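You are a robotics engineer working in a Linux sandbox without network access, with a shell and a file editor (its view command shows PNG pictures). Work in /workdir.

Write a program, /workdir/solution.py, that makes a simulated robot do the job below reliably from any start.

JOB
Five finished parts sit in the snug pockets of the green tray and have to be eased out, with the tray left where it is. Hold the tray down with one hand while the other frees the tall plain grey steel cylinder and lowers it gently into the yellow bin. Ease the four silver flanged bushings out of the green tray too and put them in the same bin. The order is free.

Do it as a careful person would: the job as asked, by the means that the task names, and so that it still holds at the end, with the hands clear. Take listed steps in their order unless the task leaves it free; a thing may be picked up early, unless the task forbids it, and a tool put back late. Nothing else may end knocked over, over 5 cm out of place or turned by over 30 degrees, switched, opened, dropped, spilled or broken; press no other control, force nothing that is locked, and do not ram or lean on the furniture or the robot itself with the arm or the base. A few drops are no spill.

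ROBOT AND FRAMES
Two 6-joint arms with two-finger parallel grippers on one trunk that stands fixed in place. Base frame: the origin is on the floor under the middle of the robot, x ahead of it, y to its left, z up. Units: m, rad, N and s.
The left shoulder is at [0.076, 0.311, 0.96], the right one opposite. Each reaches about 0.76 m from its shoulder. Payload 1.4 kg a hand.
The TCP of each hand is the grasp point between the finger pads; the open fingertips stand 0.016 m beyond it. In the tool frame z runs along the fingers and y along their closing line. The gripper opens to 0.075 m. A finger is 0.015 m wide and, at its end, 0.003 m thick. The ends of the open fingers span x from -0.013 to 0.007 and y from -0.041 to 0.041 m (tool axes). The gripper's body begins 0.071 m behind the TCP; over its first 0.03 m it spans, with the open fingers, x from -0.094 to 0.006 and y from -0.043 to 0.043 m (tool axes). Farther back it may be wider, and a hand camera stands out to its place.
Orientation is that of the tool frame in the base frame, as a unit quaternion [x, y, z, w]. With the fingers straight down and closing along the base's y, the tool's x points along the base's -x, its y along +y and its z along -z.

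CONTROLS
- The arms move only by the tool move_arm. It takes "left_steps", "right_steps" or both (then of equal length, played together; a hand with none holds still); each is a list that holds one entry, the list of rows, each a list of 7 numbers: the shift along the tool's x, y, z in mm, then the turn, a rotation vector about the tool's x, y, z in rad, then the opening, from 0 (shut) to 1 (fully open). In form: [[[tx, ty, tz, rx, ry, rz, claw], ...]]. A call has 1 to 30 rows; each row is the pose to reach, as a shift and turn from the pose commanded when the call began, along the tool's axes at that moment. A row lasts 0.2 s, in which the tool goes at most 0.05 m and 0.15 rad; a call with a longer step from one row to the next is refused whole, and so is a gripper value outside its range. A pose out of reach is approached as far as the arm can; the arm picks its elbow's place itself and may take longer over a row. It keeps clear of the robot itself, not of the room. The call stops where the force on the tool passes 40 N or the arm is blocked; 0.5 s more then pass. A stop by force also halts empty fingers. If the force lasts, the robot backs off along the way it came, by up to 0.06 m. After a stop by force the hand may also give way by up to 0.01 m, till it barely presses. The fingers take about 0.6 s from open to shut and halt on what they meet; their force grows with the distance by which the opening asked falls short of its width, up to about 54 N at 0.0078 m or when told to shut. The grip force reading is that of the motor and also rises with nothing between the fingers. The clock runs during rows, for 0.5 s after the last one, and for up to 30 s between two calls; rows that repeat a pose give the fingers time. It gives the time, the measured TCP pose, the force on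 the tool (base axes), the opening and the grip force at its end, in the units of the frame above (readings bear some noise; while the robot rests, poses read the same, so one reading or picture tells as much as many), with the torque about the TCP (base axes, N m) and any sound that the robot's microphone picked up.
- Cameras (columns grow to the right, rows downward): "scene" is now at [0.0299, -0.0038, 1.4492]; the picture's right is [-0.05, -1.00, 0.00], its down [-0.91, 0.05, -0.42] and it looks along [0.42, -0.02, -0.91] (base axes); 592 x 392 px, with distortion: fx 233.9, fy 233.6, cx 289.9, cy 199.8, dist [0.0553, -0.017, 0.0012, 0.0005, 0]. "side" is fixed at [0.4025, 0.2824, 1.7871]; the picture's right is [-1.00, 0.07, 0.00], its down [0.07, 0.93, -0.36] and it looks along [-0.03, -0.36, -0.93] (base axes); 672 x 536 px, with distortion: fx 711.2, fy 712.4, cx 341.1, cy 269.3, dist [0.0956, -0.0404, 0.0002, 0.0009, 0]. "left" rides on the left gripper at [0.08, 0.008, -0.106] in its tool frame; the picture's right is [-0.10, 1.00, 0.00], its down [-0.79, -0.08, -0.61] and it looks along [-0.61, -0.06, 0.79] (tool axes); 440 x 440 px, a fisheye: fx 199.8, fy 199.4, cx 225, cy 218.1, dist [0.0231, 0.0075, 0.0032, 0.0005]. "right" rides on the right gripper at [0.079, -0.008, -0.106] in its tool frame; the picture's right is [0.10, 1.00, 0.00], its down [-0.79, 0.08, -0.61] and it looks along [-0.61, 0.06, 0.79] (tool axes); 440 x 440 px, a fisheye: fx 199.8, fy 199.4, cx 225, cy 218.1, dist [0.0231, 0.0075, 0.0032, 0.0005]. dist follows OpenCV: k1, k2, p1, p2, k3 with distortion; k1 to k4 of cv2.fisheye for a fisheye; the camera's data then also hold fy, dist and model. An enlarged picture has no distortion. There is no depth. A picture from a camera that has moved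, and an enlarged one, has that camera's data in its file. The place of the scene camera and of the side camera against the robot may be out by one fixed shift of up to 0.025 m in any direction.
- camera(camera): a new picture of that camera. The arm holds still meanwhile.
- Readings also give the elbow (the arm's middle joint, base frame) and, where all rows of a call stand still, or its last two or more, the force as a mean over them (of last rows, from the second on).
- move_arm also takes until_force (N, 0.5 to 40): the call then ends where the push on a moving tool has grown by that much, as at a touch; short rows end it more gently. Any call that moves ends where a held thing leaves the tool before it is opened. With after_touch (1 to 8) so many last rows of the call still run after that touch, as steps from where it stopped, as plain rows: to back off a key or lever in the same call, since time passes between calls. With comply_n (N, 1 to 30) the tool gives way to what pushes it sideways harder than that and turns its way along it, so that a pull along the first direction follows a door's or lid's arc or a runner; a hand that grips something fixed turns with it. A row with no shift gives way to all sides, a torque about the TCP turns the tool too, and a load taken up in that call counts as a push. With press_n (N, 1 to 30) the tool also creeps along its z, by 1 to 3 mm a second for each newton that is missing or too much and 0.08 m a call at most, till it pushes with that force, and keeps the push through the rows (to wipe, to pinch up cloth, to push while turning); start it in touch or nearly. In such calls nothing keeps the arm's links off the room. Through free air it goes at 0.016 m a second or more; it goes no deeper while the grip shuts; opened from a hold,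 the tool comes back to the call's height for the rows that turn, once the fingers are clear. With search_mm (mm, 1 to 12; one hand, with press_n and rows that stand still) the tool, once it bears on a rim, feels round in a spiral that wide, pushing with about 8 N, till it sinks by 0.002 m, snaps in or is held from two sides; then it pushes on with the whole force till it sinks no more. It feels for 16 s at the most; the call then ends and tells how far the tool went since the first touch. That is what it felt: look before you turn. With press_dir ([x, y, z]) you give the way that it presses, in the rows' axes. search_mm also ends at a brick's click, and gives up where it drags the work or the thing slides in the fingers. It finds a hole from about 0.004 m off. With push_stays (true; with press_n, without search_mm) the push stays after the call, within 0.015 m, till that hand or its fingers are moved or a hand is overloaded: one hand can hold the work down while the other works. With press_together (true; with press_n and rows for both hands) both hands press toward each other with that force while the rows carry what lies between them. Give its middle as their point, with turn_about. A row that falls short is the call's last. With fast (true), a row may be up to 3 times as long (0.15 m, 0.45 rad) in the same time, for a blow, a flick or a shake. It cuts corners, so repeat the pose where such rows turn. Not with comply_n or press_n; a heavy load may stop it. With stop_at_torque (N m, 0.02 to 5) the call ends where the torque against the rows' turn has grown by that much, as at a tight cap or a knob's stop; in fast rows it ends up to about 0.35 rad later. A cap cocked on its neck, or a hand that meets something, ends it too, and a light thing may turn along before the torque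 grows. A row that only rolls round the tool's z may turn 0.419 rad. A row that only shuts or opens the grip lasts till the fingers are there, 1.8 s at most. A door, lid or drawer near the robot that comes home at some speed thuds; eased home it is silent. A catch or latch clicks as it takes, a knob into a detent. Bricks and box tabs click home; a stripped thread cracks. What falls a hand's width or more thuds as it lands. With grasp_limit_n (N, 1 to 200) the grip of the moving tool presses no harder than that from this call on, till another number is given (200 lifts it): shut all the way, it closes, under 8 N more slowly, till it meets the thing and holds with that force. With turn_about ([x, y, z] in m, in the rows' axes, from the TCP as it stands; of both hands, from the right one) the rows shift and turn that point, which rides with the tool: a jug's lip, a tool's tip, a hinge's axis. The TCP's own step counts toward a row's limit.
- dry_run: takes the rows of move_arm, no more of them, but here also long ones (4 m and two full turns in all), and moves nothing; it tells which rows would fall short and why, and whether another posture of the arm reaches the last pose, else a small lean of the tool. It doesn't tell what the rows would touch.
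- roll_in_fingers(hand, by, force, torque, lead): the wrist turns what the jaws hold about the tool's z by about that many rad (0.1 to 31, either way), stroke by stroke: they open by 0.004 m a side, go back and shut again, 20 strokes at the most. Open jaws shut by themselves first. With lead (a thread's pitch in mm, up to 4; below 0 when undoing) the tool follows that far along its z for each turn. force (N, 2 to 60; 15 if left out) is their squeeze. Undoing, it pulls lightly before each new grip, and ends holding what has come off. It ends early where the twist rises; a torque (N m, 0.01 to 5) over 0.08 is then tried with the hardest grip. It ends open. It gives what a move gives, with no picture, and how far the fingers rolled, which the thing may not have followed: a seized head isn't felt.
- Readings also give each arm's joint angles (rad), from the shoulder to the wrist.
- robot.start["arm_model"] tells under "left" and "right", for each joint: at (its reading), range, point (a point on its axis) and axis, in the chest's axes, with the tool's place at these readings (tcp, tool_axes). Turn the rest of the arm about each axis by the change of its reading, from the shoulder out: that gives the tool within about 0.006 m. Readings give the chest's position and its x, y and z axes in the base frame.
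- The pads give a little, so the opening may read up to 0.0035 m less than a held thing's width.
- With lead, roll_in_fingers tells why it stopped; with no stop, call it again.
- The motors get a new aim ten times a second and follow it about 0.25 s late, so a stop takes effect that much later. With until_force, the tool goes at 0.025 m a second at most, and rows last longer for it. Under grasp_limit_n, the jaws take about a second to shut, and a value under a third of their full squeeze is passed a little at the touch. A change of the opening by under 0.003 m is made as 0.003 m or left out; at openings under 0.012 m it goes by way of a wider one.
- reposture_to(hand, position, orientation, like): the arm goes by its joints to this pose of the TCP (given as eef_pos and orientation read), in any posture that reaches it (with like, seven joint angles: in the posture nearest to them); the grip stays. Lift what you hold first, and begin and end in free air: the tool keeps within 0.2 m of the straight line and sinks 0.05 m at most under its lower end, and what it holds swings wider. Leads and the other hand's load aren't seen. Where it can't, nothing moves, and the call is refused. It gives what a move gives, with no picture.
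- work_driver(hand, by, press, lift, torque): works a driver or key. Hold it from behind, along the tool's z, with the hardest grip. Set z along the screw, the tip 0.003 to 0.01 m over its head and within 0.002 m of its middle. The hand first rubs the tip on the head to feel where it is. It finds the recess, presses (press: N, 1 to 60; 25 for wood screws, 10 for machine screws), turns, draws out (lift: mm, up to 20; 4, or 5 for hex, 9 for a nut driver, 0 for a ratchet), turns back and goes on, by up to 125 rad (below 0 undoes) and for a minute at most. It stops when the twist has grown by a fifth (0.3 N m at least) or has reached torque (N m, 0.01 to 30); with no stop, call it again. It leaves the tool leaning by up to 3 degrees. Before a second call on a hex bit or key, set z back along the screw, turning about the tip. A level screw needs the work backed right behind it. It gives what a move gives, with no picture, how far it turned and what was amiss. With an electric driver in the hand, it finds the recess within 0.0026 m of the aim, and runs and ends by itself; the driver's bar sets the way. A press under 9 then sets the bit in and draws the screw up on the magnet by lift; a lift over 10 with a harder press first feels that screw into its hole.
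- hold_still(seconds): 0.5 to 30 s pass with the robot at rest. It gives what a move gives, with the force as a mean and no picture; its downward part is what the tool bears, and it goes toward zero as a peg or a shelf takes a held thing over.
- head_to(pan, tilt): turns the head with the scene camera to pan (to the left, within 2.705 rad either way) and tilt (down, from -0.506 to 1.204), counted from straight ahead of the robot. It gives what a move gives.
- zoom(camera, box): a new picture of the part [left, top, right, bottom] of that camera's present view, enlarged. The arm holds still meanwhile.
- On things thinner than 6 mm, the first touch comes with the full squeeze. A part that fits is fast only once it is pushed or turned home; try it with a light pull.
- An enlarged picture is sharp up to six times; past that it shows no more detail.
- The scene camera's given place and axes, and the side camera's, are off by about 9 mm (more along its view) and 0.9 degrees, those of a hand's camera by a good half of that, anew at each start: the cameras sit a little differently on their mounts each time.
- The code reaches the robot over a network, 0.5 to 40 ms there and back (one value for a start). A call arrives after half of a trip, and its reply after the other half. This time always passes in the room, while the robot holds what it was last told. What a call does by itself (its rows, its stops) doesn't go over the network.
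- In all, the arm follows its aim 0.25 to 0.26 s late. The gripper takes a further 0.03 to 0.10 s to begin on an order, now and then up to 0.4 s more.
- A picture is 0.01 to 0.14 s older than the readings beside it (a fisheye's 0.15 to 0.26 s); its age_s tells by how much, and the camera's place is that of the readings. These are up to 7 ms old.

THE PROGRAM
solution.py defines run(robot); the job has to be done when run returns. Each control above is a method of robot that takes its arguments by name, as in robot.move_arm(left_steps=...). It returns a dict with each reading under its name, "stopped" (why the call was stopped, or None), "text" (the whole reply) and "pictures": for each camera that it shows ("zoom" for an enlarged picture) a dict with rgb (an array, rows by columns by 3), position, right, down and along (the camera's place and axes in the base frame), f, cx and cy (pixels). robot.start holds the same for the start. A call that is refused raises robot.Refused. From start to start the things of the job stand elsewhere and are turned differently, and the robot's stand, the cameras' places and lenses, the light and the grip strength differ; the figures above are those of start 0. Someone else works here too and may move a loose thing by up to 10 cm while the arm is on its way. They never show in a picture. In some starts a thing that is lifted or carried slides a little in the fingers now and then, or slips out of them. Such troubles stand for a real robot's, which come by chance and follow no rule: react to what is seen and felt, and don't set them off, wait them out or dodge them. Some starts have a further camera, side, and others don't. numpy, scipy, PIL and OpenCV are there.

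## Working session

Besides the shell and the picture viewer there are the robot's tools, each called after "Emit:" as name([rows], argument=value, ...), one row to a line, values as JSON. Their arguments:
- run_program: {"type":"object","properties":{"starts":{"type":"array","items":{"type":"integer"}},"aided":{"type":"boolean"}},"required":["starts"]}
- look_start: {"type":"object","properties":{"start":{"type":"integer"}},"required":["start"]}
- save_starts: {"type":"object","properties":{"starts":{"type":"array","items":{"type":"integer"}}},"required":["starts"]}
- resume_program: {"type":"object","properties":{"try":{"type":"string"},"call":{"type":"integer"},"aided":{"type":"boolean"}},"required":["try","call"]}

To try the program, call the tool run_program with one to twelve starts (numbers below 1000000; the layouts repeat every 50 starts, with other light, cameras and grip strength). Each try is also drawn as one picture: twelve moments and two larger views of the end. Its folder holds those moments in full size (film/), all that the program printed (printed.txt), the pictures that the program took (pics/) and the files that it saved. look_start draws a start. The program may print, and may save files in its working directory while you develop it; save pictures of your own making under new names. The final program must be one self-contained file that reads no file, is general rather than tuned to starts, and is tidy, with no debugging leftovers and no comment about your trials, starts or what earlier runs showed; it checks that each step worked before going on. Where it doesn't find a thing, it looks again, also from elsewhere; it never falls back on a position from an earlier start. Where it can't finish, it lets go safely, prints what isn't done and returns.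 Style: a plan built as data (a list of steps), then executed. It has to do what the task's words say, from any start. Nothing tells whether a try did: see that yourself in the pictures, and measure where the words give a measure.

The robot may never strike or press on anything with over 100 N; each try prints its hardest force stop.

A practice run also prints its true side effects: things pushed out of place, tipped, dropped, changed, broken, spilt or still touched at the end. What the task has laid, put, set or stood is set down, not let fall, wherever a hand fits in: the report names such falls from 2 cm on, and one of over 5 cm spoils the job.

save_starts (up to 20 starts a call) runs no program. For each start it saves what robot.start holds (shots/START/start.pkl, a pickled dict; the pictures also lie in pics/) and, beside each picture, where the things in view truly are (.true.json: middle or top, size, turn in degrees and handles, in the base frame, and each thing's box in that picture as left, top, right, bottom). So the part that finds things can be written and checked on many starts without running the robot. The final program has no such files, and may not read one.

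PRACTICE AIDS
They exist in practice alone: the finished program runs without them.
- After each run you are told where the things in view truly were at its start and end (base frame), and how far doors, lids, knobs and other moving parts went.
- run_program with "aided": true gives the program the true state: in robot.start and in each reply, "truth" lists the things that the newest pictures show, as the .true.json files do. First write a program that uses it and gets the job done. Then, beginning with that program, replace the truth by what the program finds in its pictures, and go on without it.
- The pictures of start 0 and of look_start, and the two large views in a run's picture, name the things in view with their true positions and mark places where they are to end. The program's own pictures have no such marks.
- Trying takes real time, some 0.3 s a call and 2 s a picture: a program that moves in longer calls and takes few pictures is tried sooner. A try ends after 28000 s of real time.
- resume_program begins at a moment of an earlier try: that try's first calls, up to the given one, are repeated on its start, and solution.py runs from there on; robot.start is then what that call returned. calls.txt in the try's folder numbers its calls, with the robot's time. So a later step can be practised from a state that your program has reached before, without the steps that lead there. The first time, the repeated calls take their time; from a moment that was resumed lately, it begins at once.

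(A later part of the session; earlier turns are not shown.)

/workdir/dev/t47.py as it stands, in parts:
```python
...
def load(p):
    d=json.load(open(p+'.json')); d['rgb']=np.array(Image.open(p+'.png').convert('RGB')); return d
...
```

View /workdir/view/slips_a.png

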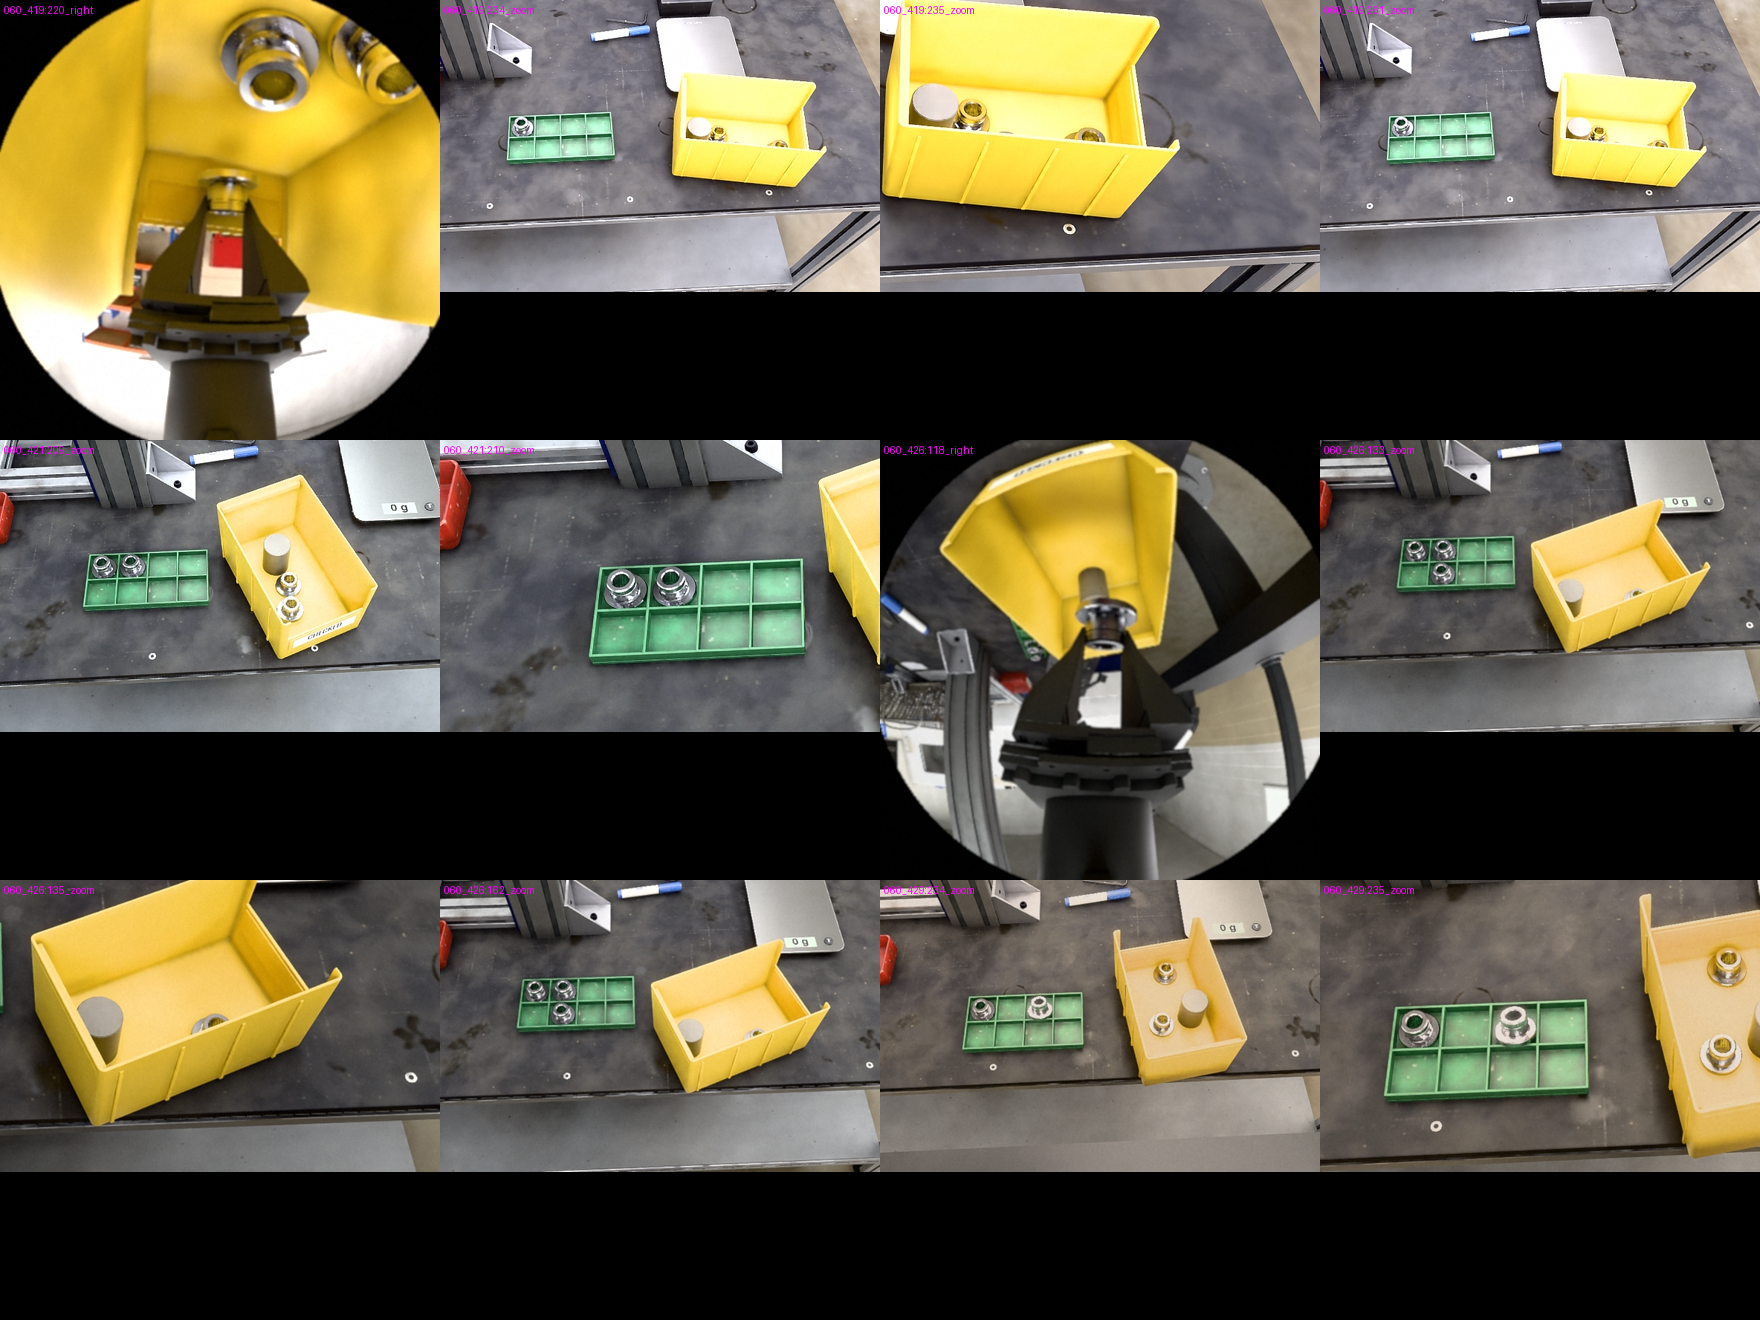

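View /workdir/view/slips_b.png

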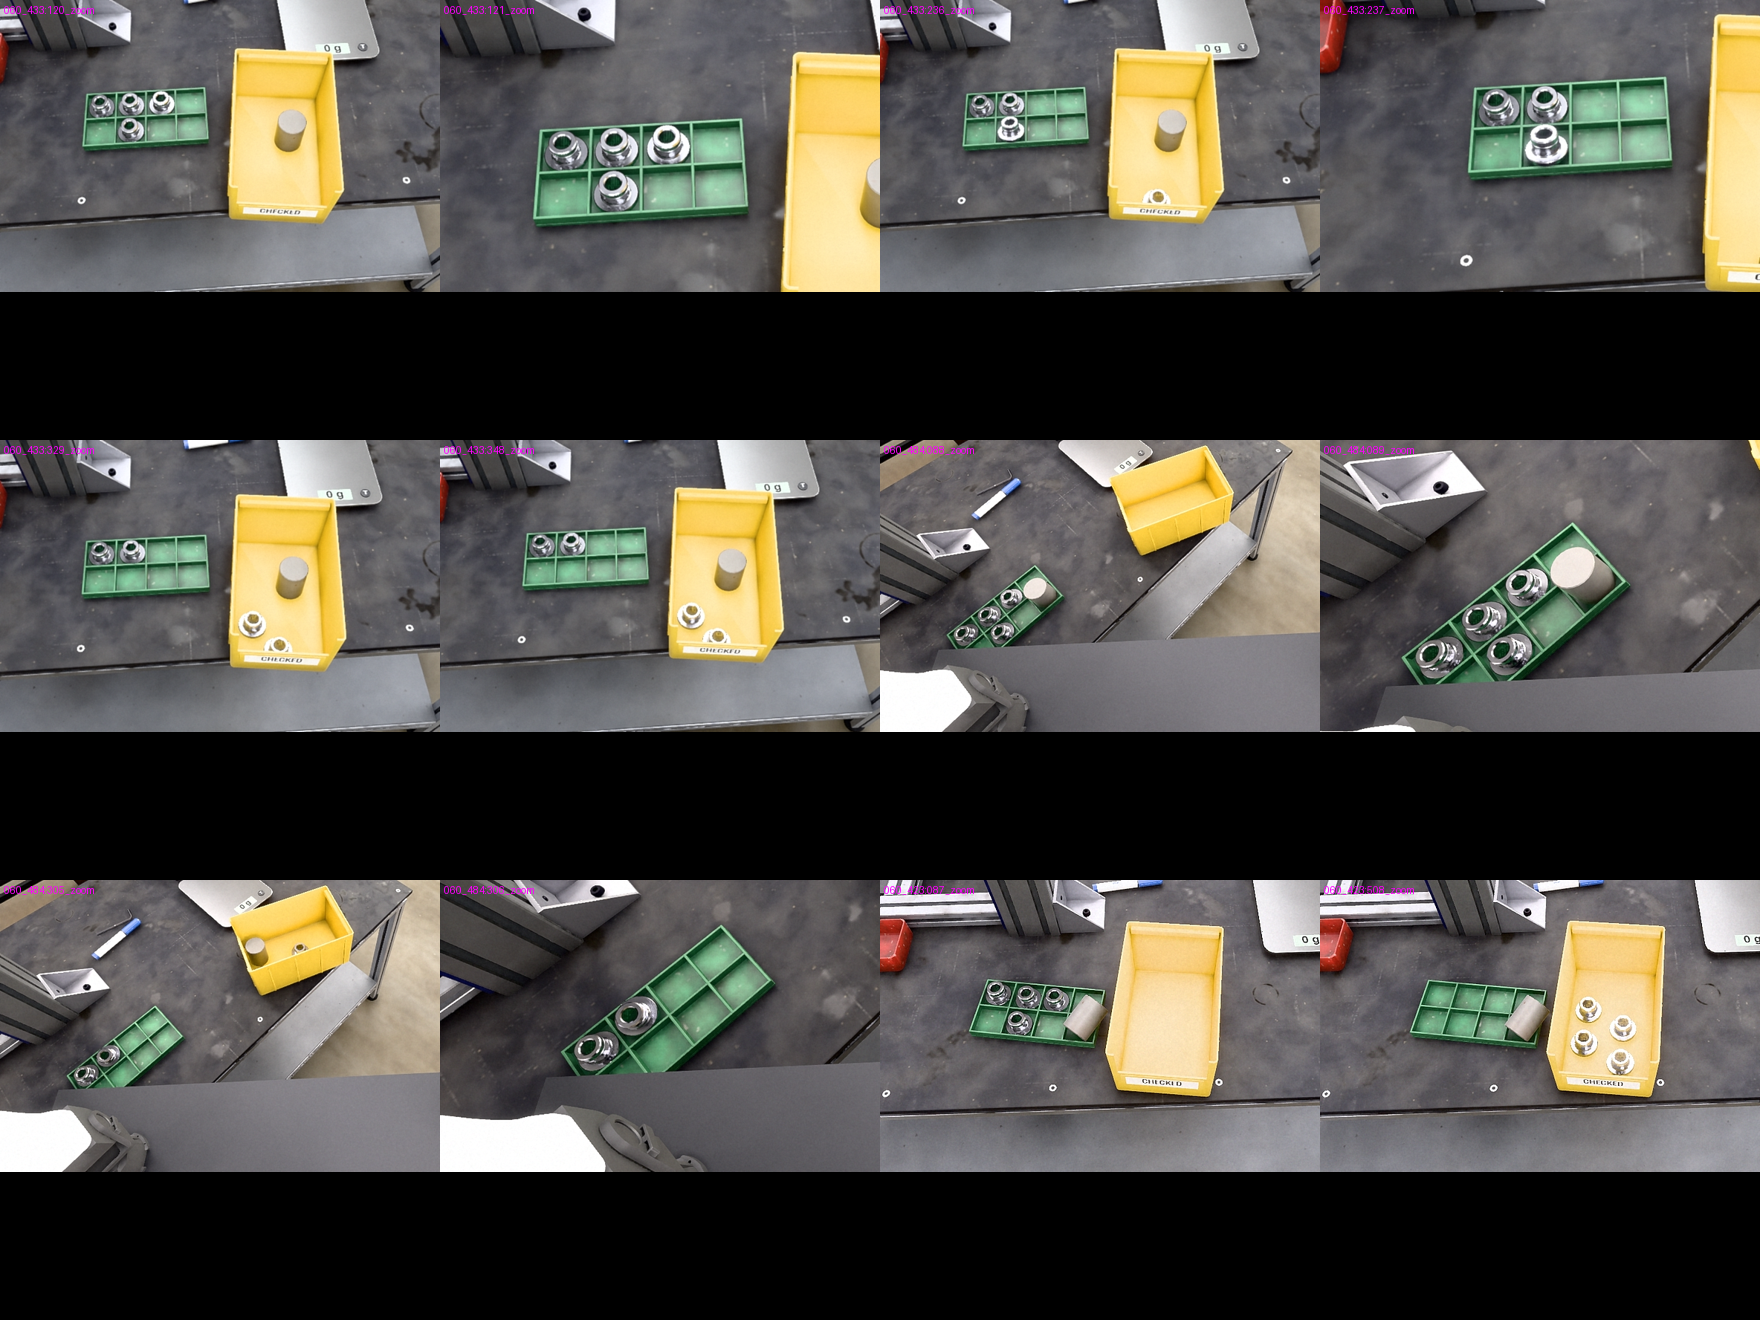

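```bash
cd /workdir; sed -n 112,134p runs/060_start426/calls.txt; echo; sed -n 72,86p runs/060_start426/calls.txt; echo; sed -n 214,234p runs/060_start419/calls.txt; python - <<'E'
import json
for p in ['426/pics/118_right','426/pics/274_right','426/pics/277_right','426/pics/279_right','419/pics/215_right','419/pics/218_right','419/pics/220_right']:
    d=json.load(open('/workdir/runs/060_start'+p+'.json')); print(p,d.get('position'))
E
ls src dev | head -120; cat src/build.sh
```

```text
112 231.7 s move_arm
113 235.4 s move_arm
114 235.4 s camera
115 235.7 s zoom
116 239.7 s move_arm
117 243.4 s move_arm
118 244.8 s move_arm
119 249.7 s move_arm
120 249.7 s camera
121 250.5 s zoom
122 255.3 s move_arm
123 264.0 s move_arm
124 268.3 s move_arm
125 268.4 s camera
126 268.8 s zoom
127 273.4 s move_arm
128 277.7 s move_arm
129 282.5 s move_arm
130 282.6 s camera
131 283.4 s zoom
132 287.9 s move_arm
133 303.8 s zoom
134 311.9 s move_arm

72 135.9 s move_arm
73 137.3 s move_arm
74 140.9 s move_arm
75 144.4 s move_arm
76 144.4 s zoom
77 152.7 s move_arm
78 156.4 s move_arm
79 160.0 s move_arm
80 160.0 s zoom
81 162.3 s move_arm
82 162.4 s zoom
83 162.6 s camera
84 163.9 s move_arm
85 166.3 s move_arm
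86 166.3 s camera

214 408.5 s move_arm
215 421.0 s move_arm
216 425.4 s move_arm
217 425.4 s camera
218 425.8 s zoom
219 430.4 s move_arm
220 434.7 s move_arm
221 439.1 s move_arm
222 439.1 s camera
223 439.4 s zoom
224 443.7 s move_arm
225 451.9 s zoom
226 457.0 s move_arm
227 460.2 s move_arm
228 463.3 s move_arm
229 463.3 s zoom
230 463.6 s camera
231 465.2 s move_arm
232 467.4 s move_arm
233 467.4 s camera
234 469.7 s move_arm
426/pics/118_right [0.4738, -0.3072, 0.9472]
426/pics/274_right [0.4659, -0.2487, 0.9517]
426/pics/277_right [0.4668, -0.2491, 0.889]
426/pics/279_right [0.4676, -0.25, 0.8367]
419/pics/215_right [0.4972, -0.2379, 0.9252]
419/pics/218_right [0.4957, -0.2396, 0.8608]
419/pics/220_right [0.4961, -0.2406, 0.8092]
dev:
a.py
a_.py
ba.pkl
ba.py
ba2.py
base.py
before.txt
bin_new.pkl
bin_old.pkl
common.py
core_old.py
creep.py
exp011.py
final_042.py
final_046.py
final_051.py
final_053.py
final_056.py
fing.py
g.py
g1.py
g2.py
g3.py
g4.py
g5.py
g6.py
held.py
held2.py
kin.py
lead.py
lg.sh
lib1.py
loc.py
loc2.py
loc3.py
loc4.py
loc5.py
lst.py
mk.py
o1.txt
o2.txt
off.py
par.sh
pics.py
probe.py
q.py
r11.py
replay.py
slips.py
t1.py
t10.py
t11.py
t12.py
t13.py
t14.py
t15.py
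t16.py
t17.py
t18.py
t19.out
t19.py
t2.py
t20.py
t20_0.pkl
t20_1.pkl
t21.py
t22.py
t23.py
t24.py
t24_0.pkl
t24_1.pkl
t25.py
t3.py
t4.py
t40.py
t41.py
t42.py
t43.py
t44.py
t45.py
t46.py
t47.py
t48.py
t49.py
t5.py
t50.py
t51.py
t5r.py
t6.py
t7.py
t8.py
t9.py
v.py
vis.py

src:
build.sh
core.py
debug.py
drops.py
ed.py
exp.py
p1_geom.py
p2_vision.py
p3_belief.py
p4_plan.py
p5_work.py
snap.py
topple.py
cd /workdir/src; cat p1_geom.py p2_vision.py p3_belief.py p4_plan.py p5_work.py > core.py
if [ "$1" = final ]; then cp core.py ../solution.py; else cat core.py debug.py snap.py $1 > ../solution.py; fi; python -m py_compile ../solution.py; rm -rf ../__pycache__
```

```bash
cd /workdir; grep -n "^def \|^class \|    def " solution.py | sed -n 60,200p; sed -n 1330,1600p solution.py
```

```text
546:def walled_off(eye, spot):
553:def bare(picture, patches):
562:def pocket_contents(views):
564:    def average(image, points, hidden_by=None):
582:def part_edges(kind):
584:    def ring(radius, z):
604:def part_template(picture, kind, middles, axes):
619:def likeness(views, kind, middles, axes):
628:def part_hunches(view, kind, middles, count, alike=-1.0):
650:def refine_part(views, kind, middle, axis, shift, sway):
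664:def places_round(spot, half):
668:def agreed_hunch(views, kind, spot):
678:def finger_edges(hand, gap):
687:def camera_mount(pictures, nominal):
692:    def contrast(picture, pose, steps):
700:    def find_edges(pose, span):
723:class Part:
733:    def missing(self):
736:    def footing(self):
750:class Belief:
757:    def __init__(self):
763:    def of(self, name, state=None):
766:    def thing(self, name, state=None):
770:    def tool(self, hand, q, state=None):
774:    def joints(self, hand, pose):
778:    def balls(self, hand, q, gap):
783:    def camera(self, picture, state=None):
788:    def doubt(self, name, spread):
791:    def doubt_all(self):
794:    def put(self, name, pose):
799:    def learn(self, picture, name, sighting, gate=np.inf):
801:        def miss(state):
818:    def learn_moved(self, picture, name, sighting):
830:class Arm:
844:class Setback(Exception):
860:def cheapest(stances, key):
868:def fields(stances, *names):
872:def grasp(stance):
876:def spot_of(stance):
880:def crowding(apart, form, neighbour):
888:def packings(count):
899:def grip_pose(form, heading, tilt, sideways=0.0):
905:def stretch(a, b):
909:def explore(ends, targets, free):
911:    def grow(tree, target):
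927:def shortest(nodes, lengths, free):
930:    def passable(a, b):
945:class Planner:
948:    def __init__(self, belief, arms, parts):
953:    def waiting(self):
956:    def support(self, name):
959:    def place(self, part):
963:    def transfer(self, part, on):
967:    def lay(self, part, middle, axis):
975:    def envelopes(self, part, margin=0.0):
985:    def fence_off_background(self):
993:    def solids(self, without=None, margin=0.0, walls=True):
1005:    def room(self, hand, q, gap, solids, laden=False, other=False):
1021:    def apart(centres, radii, other_centres, other_radii):
1025:    def descent(self, stance):
1031:    def rank(self, batch, solids):
1058:    def bearing(self, hand, thing, spots):
1063:    def grips(self, hand, part, form, thing, feet):
1078:    def bin_crowding(self, form):
1082:    def free_tops(self):
1089:    def bin_stances(self, hand, kind, form):
1100:    def touchdowns(self, stances, tilt):
1117:    def awkwardness(self, hand, part, tilts):
1123:    def packing_costs(self, form, waiting):
1141:    def bin_goals(self, part, form):
1143:        def packed(stances):
1153:    def bench_stances(self, part, form):
1155:        def clear(spots, solids):
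1169:    def destinations(self, part, form, margin):
1179:    def holds(self, hand, margin):
1200:    def hold_beside(self, grip, holds):
1209:    def route(self, part, margin):
1229:    def crowded(self, stance):
1233:    def viewpoints(self, hand, point, close=False):
1250:    def low_near_bin(self, hand, q):
1255:    def way(self, hand, goal):
1257:        def free(q):
1291:def rest_pose(hand, wide=False):
1296:def square(middle, half):
1300:def travel_length(a, b):
1305:class Body:
1308:    def __init__(self, robot):
1318:    def note(self, reply):
1324:    def call(self, control, **arguments):
1332:    def tool(self, hand):
1335:    def reposture(self, hand, pose):
1341:    def command(self, hand, poses):
1358:    def settle(self):
1365:    def drive(self, hand, corners, paces):
1385:    def slide(self, hand, pose, pace, first=np.inf):
1394:    def travel(self, hand, joints, wary=True):
1405:    def bear(self, hand, load):
1411:    def rise(self, hand):
1421:    def park(self, hand):
1427:    def clear_hands(self):
1431:    def set_fingers(self, hand, opening, rows=1):
1437:    def picture(self, camera, box=None):
1456:    def close_up(self, picture, points, border=6):
1463:    def expected(self, picture, name):
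1466:    def down_at(self, camera, name):
1471:    def observe(self, picture, name):
1487:    def look(self, camera, *names):
1504:    def watch(self):
1511:class Surveyor(Body):
1512:    def __init__(self, robot):
1516:    def fold_back(self):
1524:    def find_from_head(self, name):
1538:    def find_things(self):
1555:    def find_bench_spots(self):
1565:    def overlook(self, hand, name):
1582:    def count_parts(self):
1589:    def inspect(self):
1601:    def survey(self):
1610:    def hand_views(self, point):
1624:    def search_views(self, last):
1633:    def locate(self, part):
1635:        def vacant(middles):
1661:class Worker(Surveyor):
1662:    def goal(self, stance, height=0.0):
1665:    def shortfall(self, stance, height=0.0):
1669:    def come_down(self, stance, heights):
1688:    def hold_tray(self, stance):
1699:    def pick(self, part, stance):
1717:    def touch_down(self, stance):
1728:    def release(self, stance):
1740:    def take_next(self):
1742:        def urgency(part):
1763:    def set_down(self, hand):
1780:    def deliver(self, count):
1794:    def recover(self, failures):
1806:    def give_up(self):
1830:def make_plan():
1837:def carry_out(worker, step):
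1850:def run(robot):
        return reply

    def tool(self, hand):
        return self.belief.tool(hand, self.arms[hand].joints)

    def reposture(self, hand, pose):
        """Commands a pose outright, after which the rows of move_arm count from it."""
        self.call("reposture_to", hand=hand, position=pose[:3, 3].tolist(),
                  orientation=Rotation.from_matrix(pose[:3, :3]).as_quat().tolist())
        self.arms[hand].aim = pose

    def command(self, hand, poses):
        """Plays commanded poses, one a row, and checks that the arm got there with what it held."""
        arm = self.arms[hand]
        steps = [offset(arm.aim, pose) * [1000, 1000, 1000, 1, 1, 1] for pose in poses]
        rows = [[*step.tolist(), arm.opening / FULL_OPENING] for step in steps]
        reply = self.call("move_arm", **{f"{hand}_steps": [rows]})
        arm.aim, part = poses[-1], arm.part
        trouble = reply["stopped"] or next((key for key in reply if "out of reach" in key), None)
        if part and arm.gap < 0.01:
            self.planner.transfer(part, "bench")
            part.lost, arm.part, self.attempted = True, None, None
        if trouble or part is not arm.part:
            arm.load = part.kind.weight if arm.part else 0.0
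            self.settle()
            raise Setback(f"the {hand} arm stopped short: {trouble}" if part is arm.part
                          else f"the {part.kind.name} slipped out of the {hand} hand")

    def settle(self):
        """After a stop, which resets what both arms were told, tells them to stay where they are."""
        for hand, arm in self.arms.items():
            arm.aim = chain(hand, arm.joints)[0]
            with contextlib.suppress(Setback):
                self.reposture(hand, chain(hand, resting_aim(hand, arm.joints, max(arm.load, 0.0)))[0])

    def drive(self, hand, corners, paces):
        """Moves through joint angles, leading the soft joints by what load and friction take away."""
        arm = self.arms[hand]
        track = [arm.joints]
        for corner, pace in zip(corners, np.broadcast_to(paces, len(corners))):
            line = chain(hand, np.linspace(track[-1], corner, 9))[0]
            rows = math.ceil(8 * max(itertools.starmap(travel_length, itertools.pairwise(line))) / pace)
            share = np.r_[0.3, 0.65, np.ones(rows), 0.65, 0.3] if pace > STEADY else np.ones(rows)
            track += list(track[-1] + (corner - track[-1]) * (share.cumsum() / share.sum())[:, None])
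        self.belief.doubt(hand, ERROR_DRIFT * min(1.0, 0.15 + norm(track[-1] - track[0])))
        track, direction = np.array(track[1:]), np.clip(np.diff(track, axis=0) / 0.0006, -1, 1)
        sag = arm.load * compliance(hand, track)[0]
        aims = track - sag + friction(sag) * direction
        for rows in np.array_split(range(len(track)), math.ceil(len(track) / 21)):
            onset = min(8, math.ceil(travel_length(arm.aim, chain(hand, aims[rows[0]])[0]) / max(pace, 0.014)))
            run_up = np.linspace(angles(hand, arm.aim), aims[rows[0]], onset + 1)[1:-1]
            q = np.vstack([run_up, aims[rows], aims[rows[-1]], resting_aim(hand, track[rows[-1]], arm.load)])
            q[:, 2] = q[:, 2].clip(BEND + 0.15)
            self.command(hand, chain(hand, q)[0])

    def slide(self, hand, pose, pace, first=np.inf):
        """Moves the tool along a straight line to its true pose, gathering pace from the first."""
        start = self.tool(hand)
        step = offset(start, pose)
        shares = np.linspace(0, 1, 2 + int(norm(step[:3]) / 0.02))[1:]
        corners = self.belief.joints(hand, np.array([start @ nudge(step * share) for share in shares]))
        self.drive(hand, corners.clip(JOINT_LOW - [0, 0, 0.15, 0.05, 0.1, 0.05], JOINT_HIGH + 0.05),
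                   np.minimum(pace, first * 2.0 ** np.arange(len(corners))))

    def travel(self, hand, joints, wary=True):
        """Goes through free air, and looks round before it dips below the bin's rim."""
        arm = self.arms[hand]
        corners = self.planner.way(hand, joints)
        dips = np.flatnonzero(np.diff(1 * self.planner.low_near_bin(hand, np.vstack([arm.joints, corners]))) > 0)
        for number, leg in enumerate(np.split(corners, dips)):
            if number and wary:
                self.watch()
            if len(leg):
                self.drive(hand, leg, BRISK * (0.7 if arm.part else 1))

    def bear(self, hand, load):
        """Takes up this weight where the fingers stand or, below zero, presses straight down."""
        arm = self.arms[hand]
        for arm.load in np.linspace(arm.load, load, 2 + int(abs(load - arm.load) / 4))[1:]:
            self.drive(hand, [arm.joints], GENTLE)

    def rise(self, hand):
        """Eases a hand straight up from where it came down."""
        arm = self.arms[hand]
        if arm.stance:
            top = (self.belief.thing(arm.stance.thing) @ arm.stance.pose)[2, 3] + arm.stance.rise
            if arm.load < 0:
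                self.bear(hand, 0.0)
            self.slide(hand, raised(self.tool(hand), max(0, top - self.tool(hand)[2, 3])), STEADY, first=EASING)
            arm.stance = None

    def park(self, hand):
        self.rise(hand)
        joints = angles(hand, rest_pose(hand))
        if norm(joints - self.arms[hand].joints) > 0.1:
            self.travel(hand, joints, wary=False)

    def clear_hands(self):
        for hand in sorted(SIDE, key=lambda hand: self.arms[hand].load < 0):
            self.park(hand)

    def set_fingers(self, hand, opening, rows=1):
        arm = self.arms[hand]
        if opening != arm.opening:
            arm.opening = opening
            self.command(hand, np.array([arm.aim] * rows))

    def picture(self, camera, box=None):
        reply = self.call("zoom", camera=camera, box=box) if box else self.call("camera", camera=camera)
        picture = Picture(camera, reply["pictures"]["zoom" if box else camera])
        if camera in self.arms:
            arm = self.arms[camera]
            picture.joints, picture.mount, picture.gap = arm.joints, arm.mount, arm.gap
        cargo = np.zeros((0, 4))
        for part in self.parts:
            if part.on != "bin" and not part.lost:
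                (middle, axis), form = self.planner.place(part), UPRIGHT[part.kind]
                balls = [np.r_[middle + axis * form.height * share, form.width * 0.55] for share in (-0.1, 0.25)]
                cargo = np.vstack([cargo, *balls])
        arms = [self.belief.balls(hand, arm.joints, arm.gap) for hand, arm in self.arms.items()]
        screens = np.vstack([cargo, *(np.c_[centres[0], radii] for centres, radii in arms)])
        screens = carry_balls(inv(self.belief.camera(picture)), screens) + [0, 0, 0, 0.002]
        picture.screens = screens[norm(screens[:, :3], axis=1) > screens[:, 3] + 0.03]
        picture.cargo = carry_balls(inv(self.belief.thing("tray")), cargo)
        return picture

    def close_up(self, picture, points, border=6):
        """An enlarged picture of these points of the room."""
        pixels = picture.pixels(carry(inv(self.belief.camera(picture)), points))
        limit = np.array(picture.rgb.shape[1::-1])
        box = np.r_[(pixels.min(0) - border).clip(0, limit - 20), (pixels.max(0) + border).clip(20, limit)]
        return self.picture(picture.camera, box.astype(int).tolist())

    def expected(self, picture, name):
        return inv(self.belief.camera(picture)) @ self.belief.thing(name)

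    def down_at(self, camera, name):
        """Whether a camera rides on a hand that has come down to this thing."""
        stance = camera in SIDE and self.arms[camera].stance
        return stance and stance.thing == name

    def observe(self, picture, name):
        """Learns from the tray or the bin in a picture; tells whether it was seen."""
        expected, close_by = self.expected(picture, name), self.down_at(picture.camera, name)
        near = [expected] + ([] if close_by else guesses(picture, name, expected, 0.03, np.radians([-5, 0, 5]), 1))
        play = 0.008 if close_by else 0.005 if picture.camera in SIDE else 0.003
        sighting = sight(picture, name, near, least=20, share=0.72, play=play)
        if sighting and self.belief.learn(picture, name, sighting, gate=45):
            return True
        far = [] if close_by else guesses(picture, name, expected, 0.125, np.radians(range(-40, 41, 8)), 5)
        unknown_cargo = name == "tray" and not self.parts   # which hides some of its edges
        sighting = sight(picture, name, near + far, share=0.5 if unknown_cargo else 0.6)
        if not sighting:
            return False
        return (self.belief.learn(picture, name, sighting, gate=45)
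                or not close_by and sighting.share > 0.75 and self.belief.learn_moved(picture, name, sighting))

    def look(self, camera, *names):
        """Looks for these things; gives the names of those seen, and fails if one has been moved."""
        if camera == "scene":
            areas = [square(self.belief.thing(name)[:3, 3] + 0.03 * UP, 0.19) for name in names]
            picture = self.close_up(self.overview, np.vstack(areas))
        else:
            picture = self.picture(camera)
        self.belief.moved.clear()
        seen = {name for name in names if self.observe(picture, name)}
        if self.belief.moved:
            raise Setback(f"the {self.belief.moved.pop()} has been moved")
        unseen = "bin" in set(names) - seen and not self.down_at(camera, "bin")
        if unseen and bin_missing(picture, self.expected(picture, "bin")):
            self.surveyed = False
            raise Setback("the bin is not where it was")
        return seen

    def watch(self):
        """Makes sure, by whichever camera sees them, that tray and bin still stand where they did."""
        any("bin" in self.look(camera, "tray", "bin") for camera in ("scene", "right", "left"))


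# ------------------------------------------------------------------ finding the things

class Surveyor(Body):
    def __init__(self, robot):
        super().__init__(robot)
        self.finger_views, self.tray_views = {}, []

    def fold_back(self):
        """Raises the hands from where they stand and parks them, with pictures of the fingers on the way."""
        for hand, arm in self.arms.items():
            self.drive(hand, [np.where([0, 1, 1, 1, 0, 0], angles(hand, rest_pose(hand)), arm.joints)], BRISK)
            self.finger_views[hand] = [self.picture(hand, FINGER_BOX)]
            self.reposture(hand, rest_pose(hand))
            self.finger_views[hand].append(self.picture(hand, FINGER_BOX))

    def find_from_head(self, name):
        """Examines all that has the colour of the tray or the bin; gives an enlarged picture of that, or None."""
        middle = self.expected(self.overview, "bench") @ frame([0.4, 0, 0])
        for rough in guesses(self.overview, name, middle, 0.55, np.radians(range(0, 180, 10)), 3, apart=0.22):
            guess = self.belief.camera(self.overview) @ rough
            view = self.close_up(self.overview, square(guess[:3, 3] + 0.03 * UP, 0.18))
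            poses = guesses(view, name, inv(self.belief.camera(view)) @ guess, 0.06, np.radians(range(0, 180, 4)), 4)
            sighting = sight(view, name, poses + [pose @ ABOUT_TURN for pose in poses if name == "bin"])
            if sighting and name == "tray" and (inv(self.expected(view, name)) @ sighting.pose)[0, 0] < 0:
                sighting = sight(view, name, [sighting.pose @ ABOUT_TURN])
            if sighting and self.belief.learn_moved(view, name, sighting):
                return view
        return None

    def find_things(self):
        """Finds tray and bin with the head's camera, turning the head and drawing the arms back if need be."""
        for attempt, (pan, tilt) in enumerate(HEAD_POSES):
            for hand, arm in self.arms.items():
                if attempt == 1 and not arm.part:
                    self.reposture(hand, rest_pose(hand, wide=True))
            self.call("head_to", pan=pan, tilt=tilt)
            self.belief.doubt_all()
            self.overview = self.picture("scene")
            views = [self.find_from_head(name) for name in ("tray", "bin")]
            if all(views):
                self.tray_views = views[:1]
                self.planner.fence_off_background()
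                self.find_bench_spots()
                return
        raise Setback("the tray and the bin are not both in sight")

    def find_bench_spots(self):
        """Bare spots of the bench beside and behind the tray, where a part can wait."""
        tray = self.belief.thing("tray")
        away = -np.sign(carry(inv(tray), np.zeros(3))[1])
        bin_at = (inv(tray) @ self.belief.thing("bin"))[0, 3]
        spots = lattice(np.arange(-0.1, abs(bin_at), 0.025), np.arange(-0.05, 0.11, 0.025), [0])
        spots = carry(tray, spots * [np.sign(bin_at), away, 1])
        patches = carry(inv(self.belief.camera(self.overview)), spots[:, None] + disc(0.045))
        self.planner.bench_spots = spots[bare(self.overview, patches)] * [1, 1, 0]

    def overlook(self, hand, name):
        """Takes a hand over the tray or the bin; gives a picture in which it has seen that, or None."""
        arm, views = self.arms[hand], self.finger_views[hand]
        for joints in self.planner.viewpoints(hand, self.belief.thing(name)[:3, 3])[:7:3]:
            self.travel(hand, joints)
            if len(views) < 3:
                views.append(self.picture(hand, FINGER_BOX))
                arm.mount = camera_mount(views, arm.mount)
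            picture = self.picture(hand)
            seen = self.observe(picture, name)
            if name == "bin" and bin_reversed(picture, self.expected(picture, name)):
                self.belief.put(name, self.belief.thing(name) @ ABOUT_TURN)
                seen = self.observe(picture, name)
            if seen:
                return picture
        return None

    def count_parts(self):
        """Notes what is in which pocket, if the views of the tray so far show all five parts."""
        cylinder, bushings = pocket_contents([(view, self.expected(view, "tray")) for view in self.tray_views])
        if len(bushings) == 4:
            for kind, pocket in [(CYLINDER, cylinder)] + [(BUSHING, pocket) for pocket in bushings]:
                self.parts.append(Part(kind, "tray", pocket + UP * UPRIGHT[kind].height / 2, UP))

    def inspect(self):
        """Lets each hand look at tray and bin to learn its own errors, and finds the parts."""
        for hand in sorted(SIDE, key=lambda hand: norm(self.belief.thing("tray")[:3, 3] - arm_base(hand))):
            picture = self.overlook(hand, "tray")
            if picture and not self.parts:
                self.tray_views.append(picture)
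                self.count_parts()
            self.overlook(hand, "bin")
            self.park(hand)
        if not self.parts:
            raise Setback("the five parts are not all seen in the tray")
```

```bash
cd /workdir; sed -n 1600,1857p solution.py; cat dev/probe.py; cat dev/replay.py | head -40
```

```text
    def survey(self):
        """Finds everything, unless its place is known, and checks that nothing has moved meanwhile."""
        if not self.surveyed:
            self.clear_hands()
            self.find_things()
            self.inspect()
            self.watch()
            self.surveyed = True

    def hand_views(self, point):
        """Enlarged pictures of a point from each hand that gets over it, with the poses of their cameras."""
        views = []
        for hand in SIDE:
            self.set_fingers(hand, FULL_OPENING)
            for joints in self.planner.viewpoints(hand, point, close=True)[:1]:
                self.travel(hand, joints)
                picture = self.picture(hand)
                any(self.observe(picture, name) for name in LOOKS)
                picture = self.close_up(picture, square(point, 0.07))
                views.append((picture, self.belief.camera(picture)))
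                self.park(hand)
        return views

    def search_views(self, last):
        """Views of ever more of the bench round a spot, each with the places in it where a part could lie."""
        for tile in sorted(lattice(*[[-0.18, 0, 0.18]] * 2, [0]), key=norm):
            picture = self.close_up(self.overview, square(last + tile, 0.14))
            yield (picture, self.belief.camera(picture)), places_round(last + tile, 0.1)
            if not tile.any():
                for spot in [last, *carry(self.belief.thing("bin"), vec(0, [-0.055, 0.055], 0.025))]:
                    yield from ((view, places_round(spot, 0.055)) for view in self.hand_views(spot))

    def locate(self, part):
        """Searches for a part from where it last was, and checks each hunch with the hands' cameras."""
        def vacant(middles):
            return np.min([distance(solid, middles) for solid in others], axis=0) > 0.005

        self.clear_hands()
        self.watch()
        last = carry(self.belief.thing("bench"), vec(*self.planner.place(part)[0][:2], 0.025))
        others = [solid for other in self.parts if other is not part and not other.missing
                  for solid in self.planner.envelopes(other)]
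        for view, middles in self.search_views(last):
            hunches = [hunch for hunch in part_hunches(view, part.kind, middles[vacant(middles)], 8)
                       if hunch.score > LIKELY and vacant(hunch.middle)]
            if not hunches:
                continue
            spot, to_bin = max(hunches, key=lambda hunch: hunch.score).middle, inv(self.belief.thing("bin"))
            views = [(picture, camera) for picture, camera in self.hand_views(spot)
                     if walled_off((to_bin @ camera)[:3, 3], carry(to_bin, spot)) < 0.35]
            best = agreed_hunch([view, *views], part.kind, spot)
            if best.score > AGREED[part.kind] and -0.019 < best.middle[2] - last[2] < 0.055 and vacant(best.middle):
                self.planner.lay(part, best.middle, best.axis)
                return
        part.searches += 1
        raise Setback(f"the {part.kind.name} is not to be seen")


# ------------------------------------------------------------------ the steps of the job

class Worker(Surveyor):
    def goal(self, stance, height=0.0):
        return raised(self.belief.thing(stance.thing) @ stance.pose, height)

    def shortfall(self, stance, height=0.0):
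        """Where the hand is, counted from its goal."""
        return (self.tool(stance.hand) - self.goal(stance, height))[:3, 3]

    def come_down(self, stance, heights):
        """Brings a hand over its stance and lowers it by stages, correcting by sight at each."""
        hand, landmarks = stance.hand, ["bin"] if stance.thing == "bin" else ["tray", "bin"]
        self.attempted = stance
        self.travel(hand, self.belief.joints(hand, self.goal(stance, stance.rise)))
        self.watch()
        if not any(self.look(hand, name) for name in landmarks):
            raise Setback(f"the {hand} hand does not see the {' or the '.join(landmarks)}")
        self.slide(hand, self.goal(stance, stance.rise), STEADY)
        self.arms[hand].stance = stance
        self.belief.doubt("tray", np.array([0.0007, 0.0007, 0.005]) * (stance.thing == "tray"))
        for height in heights:
            self.slide(hand, self.goal(stance, height), STEADY)
            if self.shortfall(stance, height)[2] > HELD_UP:
                raise Setback(f"the {hand} hand has met something on its way down")
            any(self.look(hand, name) for name in landmarks)
            if norm(self.shortfall(stance)[:2]) > 0.002:
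                self.slide(hand, self.goal(stance, height), GENTLE)

    def hold_tray(self, stance):
        hand = stance.hand
        self.rise(hand)
        self.set_fingers(hand, 0.0)
        self.come_down(stance, [0.02])
        self.slide(hand, self.goal(stance), GENTLE)
        self.bear(hand, -PRESS)
        if abs(self.shortfall(stance)[2]) > 0.007:
            self.rise(hand)
            raise Setback(f"the {hand} hand does not bear on the tray")

    def pick(self, part, stance):
        hand, arm, form = stance.hand, self.arms[stance.hand], stance.form
        self.rise(hand)
        self.set_fingers(hand, stance.opening)
        self.come_down(stance, [form.height - form.tips + 0.008])
        self.slide(hand, self.goal(stance), GENTLE)
        if norm(self.shortfall(stance)) > 0.0015:
            self.slide(hand, self.goal(stance), GENTLE)
        if norm(self.shortfall(stance)) < 0.008:
            self.set_fingers(hand, 0.0, rows=3)
        if abs(arm.gap - form.width) > 0.005:
            part.lost = not part.seated
            self.set_fingers(hand, stance.opening, rows=3)
            raise Setback(f"the {hand} hand missed the {part.kind.name}")
        self.planner.transfer(part, hand)
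        arm.part, arm.grip, arm.load, part.seated = part, stance, part.kind.weight, False
        self.rise(hand)

    def touch_down(self, stance):
        """Lowers the part in hand till it is felt to rest; gives how far above its spot that is."""
        hand, lags = stance.hand, []
        self.arms[hand].stance = stance
        for height in [0.014, *np.arange(0.004, -0.022, -0.004)]:
            self.slide(hand, self.goal(stance, height), EASING)
            lags.append(self.shortfall(stance, height)[2])
            if lags[-1] > min(max(min(lags), 0) + 0.0035, HELD_UP):
                return height + lags[-1]
        raise Setback(f"the {hand} hand feels nothing under the part")

    def release(self, stance):
        """Lets go of a part that rests, and rises."""
        hand, arm, form = stance.hand, self.arms[stance.hand], stance.form
        self.bear(hand, 0.0)
        part, arm.part = arm.part, None
        self.planner.transfer(part, stance.thing)
        aside = (inv(self.belief.thing(stance.thing)) @ self.tool(hand) - stance.pose)[:3, 3] * [1, 1, 0]
        part.middle = stance.spot + aside + UP * form.height / 2
        part.axis = unit(part.axis * ([1, 1, 0] if form.lying else UP))
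        self.set_fingers(hand, form.opening, rows=3)
        self.rise(hand)

    def take_next(self):
        """Picks up the handiest part; from the tray, while the other hand holds that down."""
        def urgency(part):
            from_bin = norm(self.planner.place(part)[0] - self.belief.thing("bin")[:3, 3])
            return part.seated, part.kind is BUSHING, from_bin

        self.watch()
        for margin, part in itertools.product(MARGINS, sorted(self.planner.waiting(), key=urgency)):
            if route := self.planner.route(part, margin):
                break
        else:
            for part in self.parts:
                part.lost = not part.seated and part.on != "bin"
            raise Setback("no hand can take a part on toward the bin")
        hold, grip, _ = route
        helper = self.arms[OTHER[grip.hand]]
        if not hold:
            self.park(OTHER[grip.hand])
        elif not (helper.load < 0 and helper.stance.pose is hold.pose):
            self.park(grip.hand)
            self.hold_tray(hold)
        self.pick(part, grip)

    def set_down(self, hand):
        """Puts the part in a hand into the bin, or on the bench if it cannot get there in this grip."""
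        part, grip = self.arms[hand].part, self.arms[hand].grip
        self.watch()
        for margin in MARGINS:
            if goal := self.planner.destinations(part, grip.form, margin).get(grasp(grip)):
                break
        else:
            goal = cheapest(self.planner.bench_stances(part, grip.form), grasp).get(grasp(grip), grip)
        if goal.thing == "bench" or self.planner.crowded(goal):
            self.park(OTHER[hand])
        self.come_down(goal, [0.08, 0.028] if goal.thing == "bin" else [0.028])
        slack = grip.form.height - grip.form.tips + 0.005   # by which a part can slide down in the fingers
        if self.touch_down(goal) > slack:
            raise Setback(f"the {part.kind.name} does not get down to its spot")
        self.release(goal)

    def deliver(self, count):
        """Works on till so many parts are in the bin; one that stays missing is left till last."""
        self.survey()
        for _ in range(8):
            for part in self.parts:
                if part.on in SIDE:
                    self.set_down(part.on)
                if part.lost and not (part.missing and self.planner.waiting()):
                    self.locate(part)
            if sum(part.on == "bin" for part in self.parts) >= count:
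                return
            self.take_next()
        raise Setback("the part gets no nearer to the bin")

    def recover(self, failures):
        """Renews the hold on the tray and lifts the other hand; every third failure calls for a new survey."""
        if self.attempted and self.surveyed and not self.belief.moved:
            self.planner.shunned.append(self.attempted)
        self.attempted = None
        self.surveyed &= failures % 3 > 0
        for hand, arm in sorted(self.arms.items(), key=lambda item: item[1].load):
            if arm.load < 0:
                self.bear(hand, arm.load)
            else:
                self.rise(hand)

    def give_up(self):
        """Puts back what is held, takes the hands clear and tells what is left undone."""
        for hand, arm in self.arms.items():
            if arm.part:
                with contextlib.suppress(Setback):
                    self.rise(hand)
                    self.travel(hand, self.planner.descent(arm.grip)[0], wary=False)
                    self.touch_down(arm.grip)
                    self.release(arm.grip)
        for hand in SIDE:
            try:
                self.park(hand)
            except Setback as setback:
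                print(f"The {hand} hand is not clear: {setback}")
        inside = [part.kind for part in self.parts if part.on == "bin"]
        for kind, count in ((CYLINDER, 1), (BUSHING, 4)):
            if inside.count(kind) < count:
                print(f"Not in the bin: {count - inside.count(kind)} x {kind.name}")


Step = namedtuple("Step", "title action arguments")
ATTEMPTS = 8


def make_plan():
    return [Step("fold the arms back", Worker.fold_back, ()),
            Step("find the tray, the bin and the parts", Worker.survey, ()),
            *[Step(f"put part {n} of 5 into the bin", Worker.deliver, (n,)) for n in range(1, 6)],
            Step("take the hands clear", Worker.clear_hands, ())]


def carry_out(worker, step):
    """Tries a step till it works; tells whether it did."""
    for failures in range(ATTEMPTS):
        try:
            if failures:
                worker.recover(failures)
            step.action(worker, *step.arguments)
            return True
        except Setback as setback:
            print(f"{step.title}: {setback}")
    return False


def run(robot):
    worker = Worker(robot)
    for step in make_plan():
        if not carry_out(worker, step):
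            print(f"Not done: {step.title}")
            worker.give_up()
            return
    print("All five parts are in the bin.")
import numpy as np, pickle
def run(robot):
    r = robot.camera(camera="scene")
    s = robot.start; print(s["right_contact_force"], s["right_moment"], s["right_eef_pos"], s["right_orientation"])
    for t in r["truth"]:
        if t["name"] in ("parts bin",) or t["name"] == "flanged bushing" and t["centre"][2] > .735: print(t)
    c = np.array([t for t in r["truth"] if t["name"] == "parts bin"][0]["centre"]) + [0, 0, .05]
    for cam in ("scene", "side"):
        d = robot.camera(camera=cam)["pictures"][cam]
        x = np.array([d["right"], d["down"], d["along"]]) @ (c - d["position"])
        u = x[:2] / x[2] * d["f"] + [d["cx"], d["cy"]]; h = .17 / x[2] * d["f"]
        robot.zoom(camera=cam, box=np.r_[u - h, u + h].clip(0).astype(int).tolist())
    pickle.dump(robot.camera(camera="right"), open("r.pkl", "wb"))
import pickle,sys,os,numpy as np,types
class End(BaseException): pass
def replay(run,stop):
    """re-runs the run's own program on its recorded replies; gives namespace and worker (state cached)"""
    d=f'/workdir/runs/{run}'; st,calls=pickle.load(open(d+'/log.pkl','rb'))
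    m=types.ModuleType('sol'); sys.modules['sol']=m; G=m.__dict__
    exec(open(d+'/solution.py').read().split('# ---- DEBUG')[0],G)
    class R:
        start=st; n=0
        class Refused(Exception): pass
        def __getattr__(s,name):
            def f(**k):
                if R.n>=stop: raise End
                c=calls[R.n]; R.n+=1; assert c[0]==name,(R.n,c[0],name); return c[3]
            return f
    w=G['Worker'](R()); way=G['Planner'].way
    def spy(s,h,g):
        G['LAST']=(h,g)
        if R.n>=stop: raise End
        return way(s,h,g)
    G['Planner'].way=spy
    try:
        for step in G['make_plan'](): G['carry_out'](w,step)
    except End: pass
    G['Planner'].way=way
    return G,w
```

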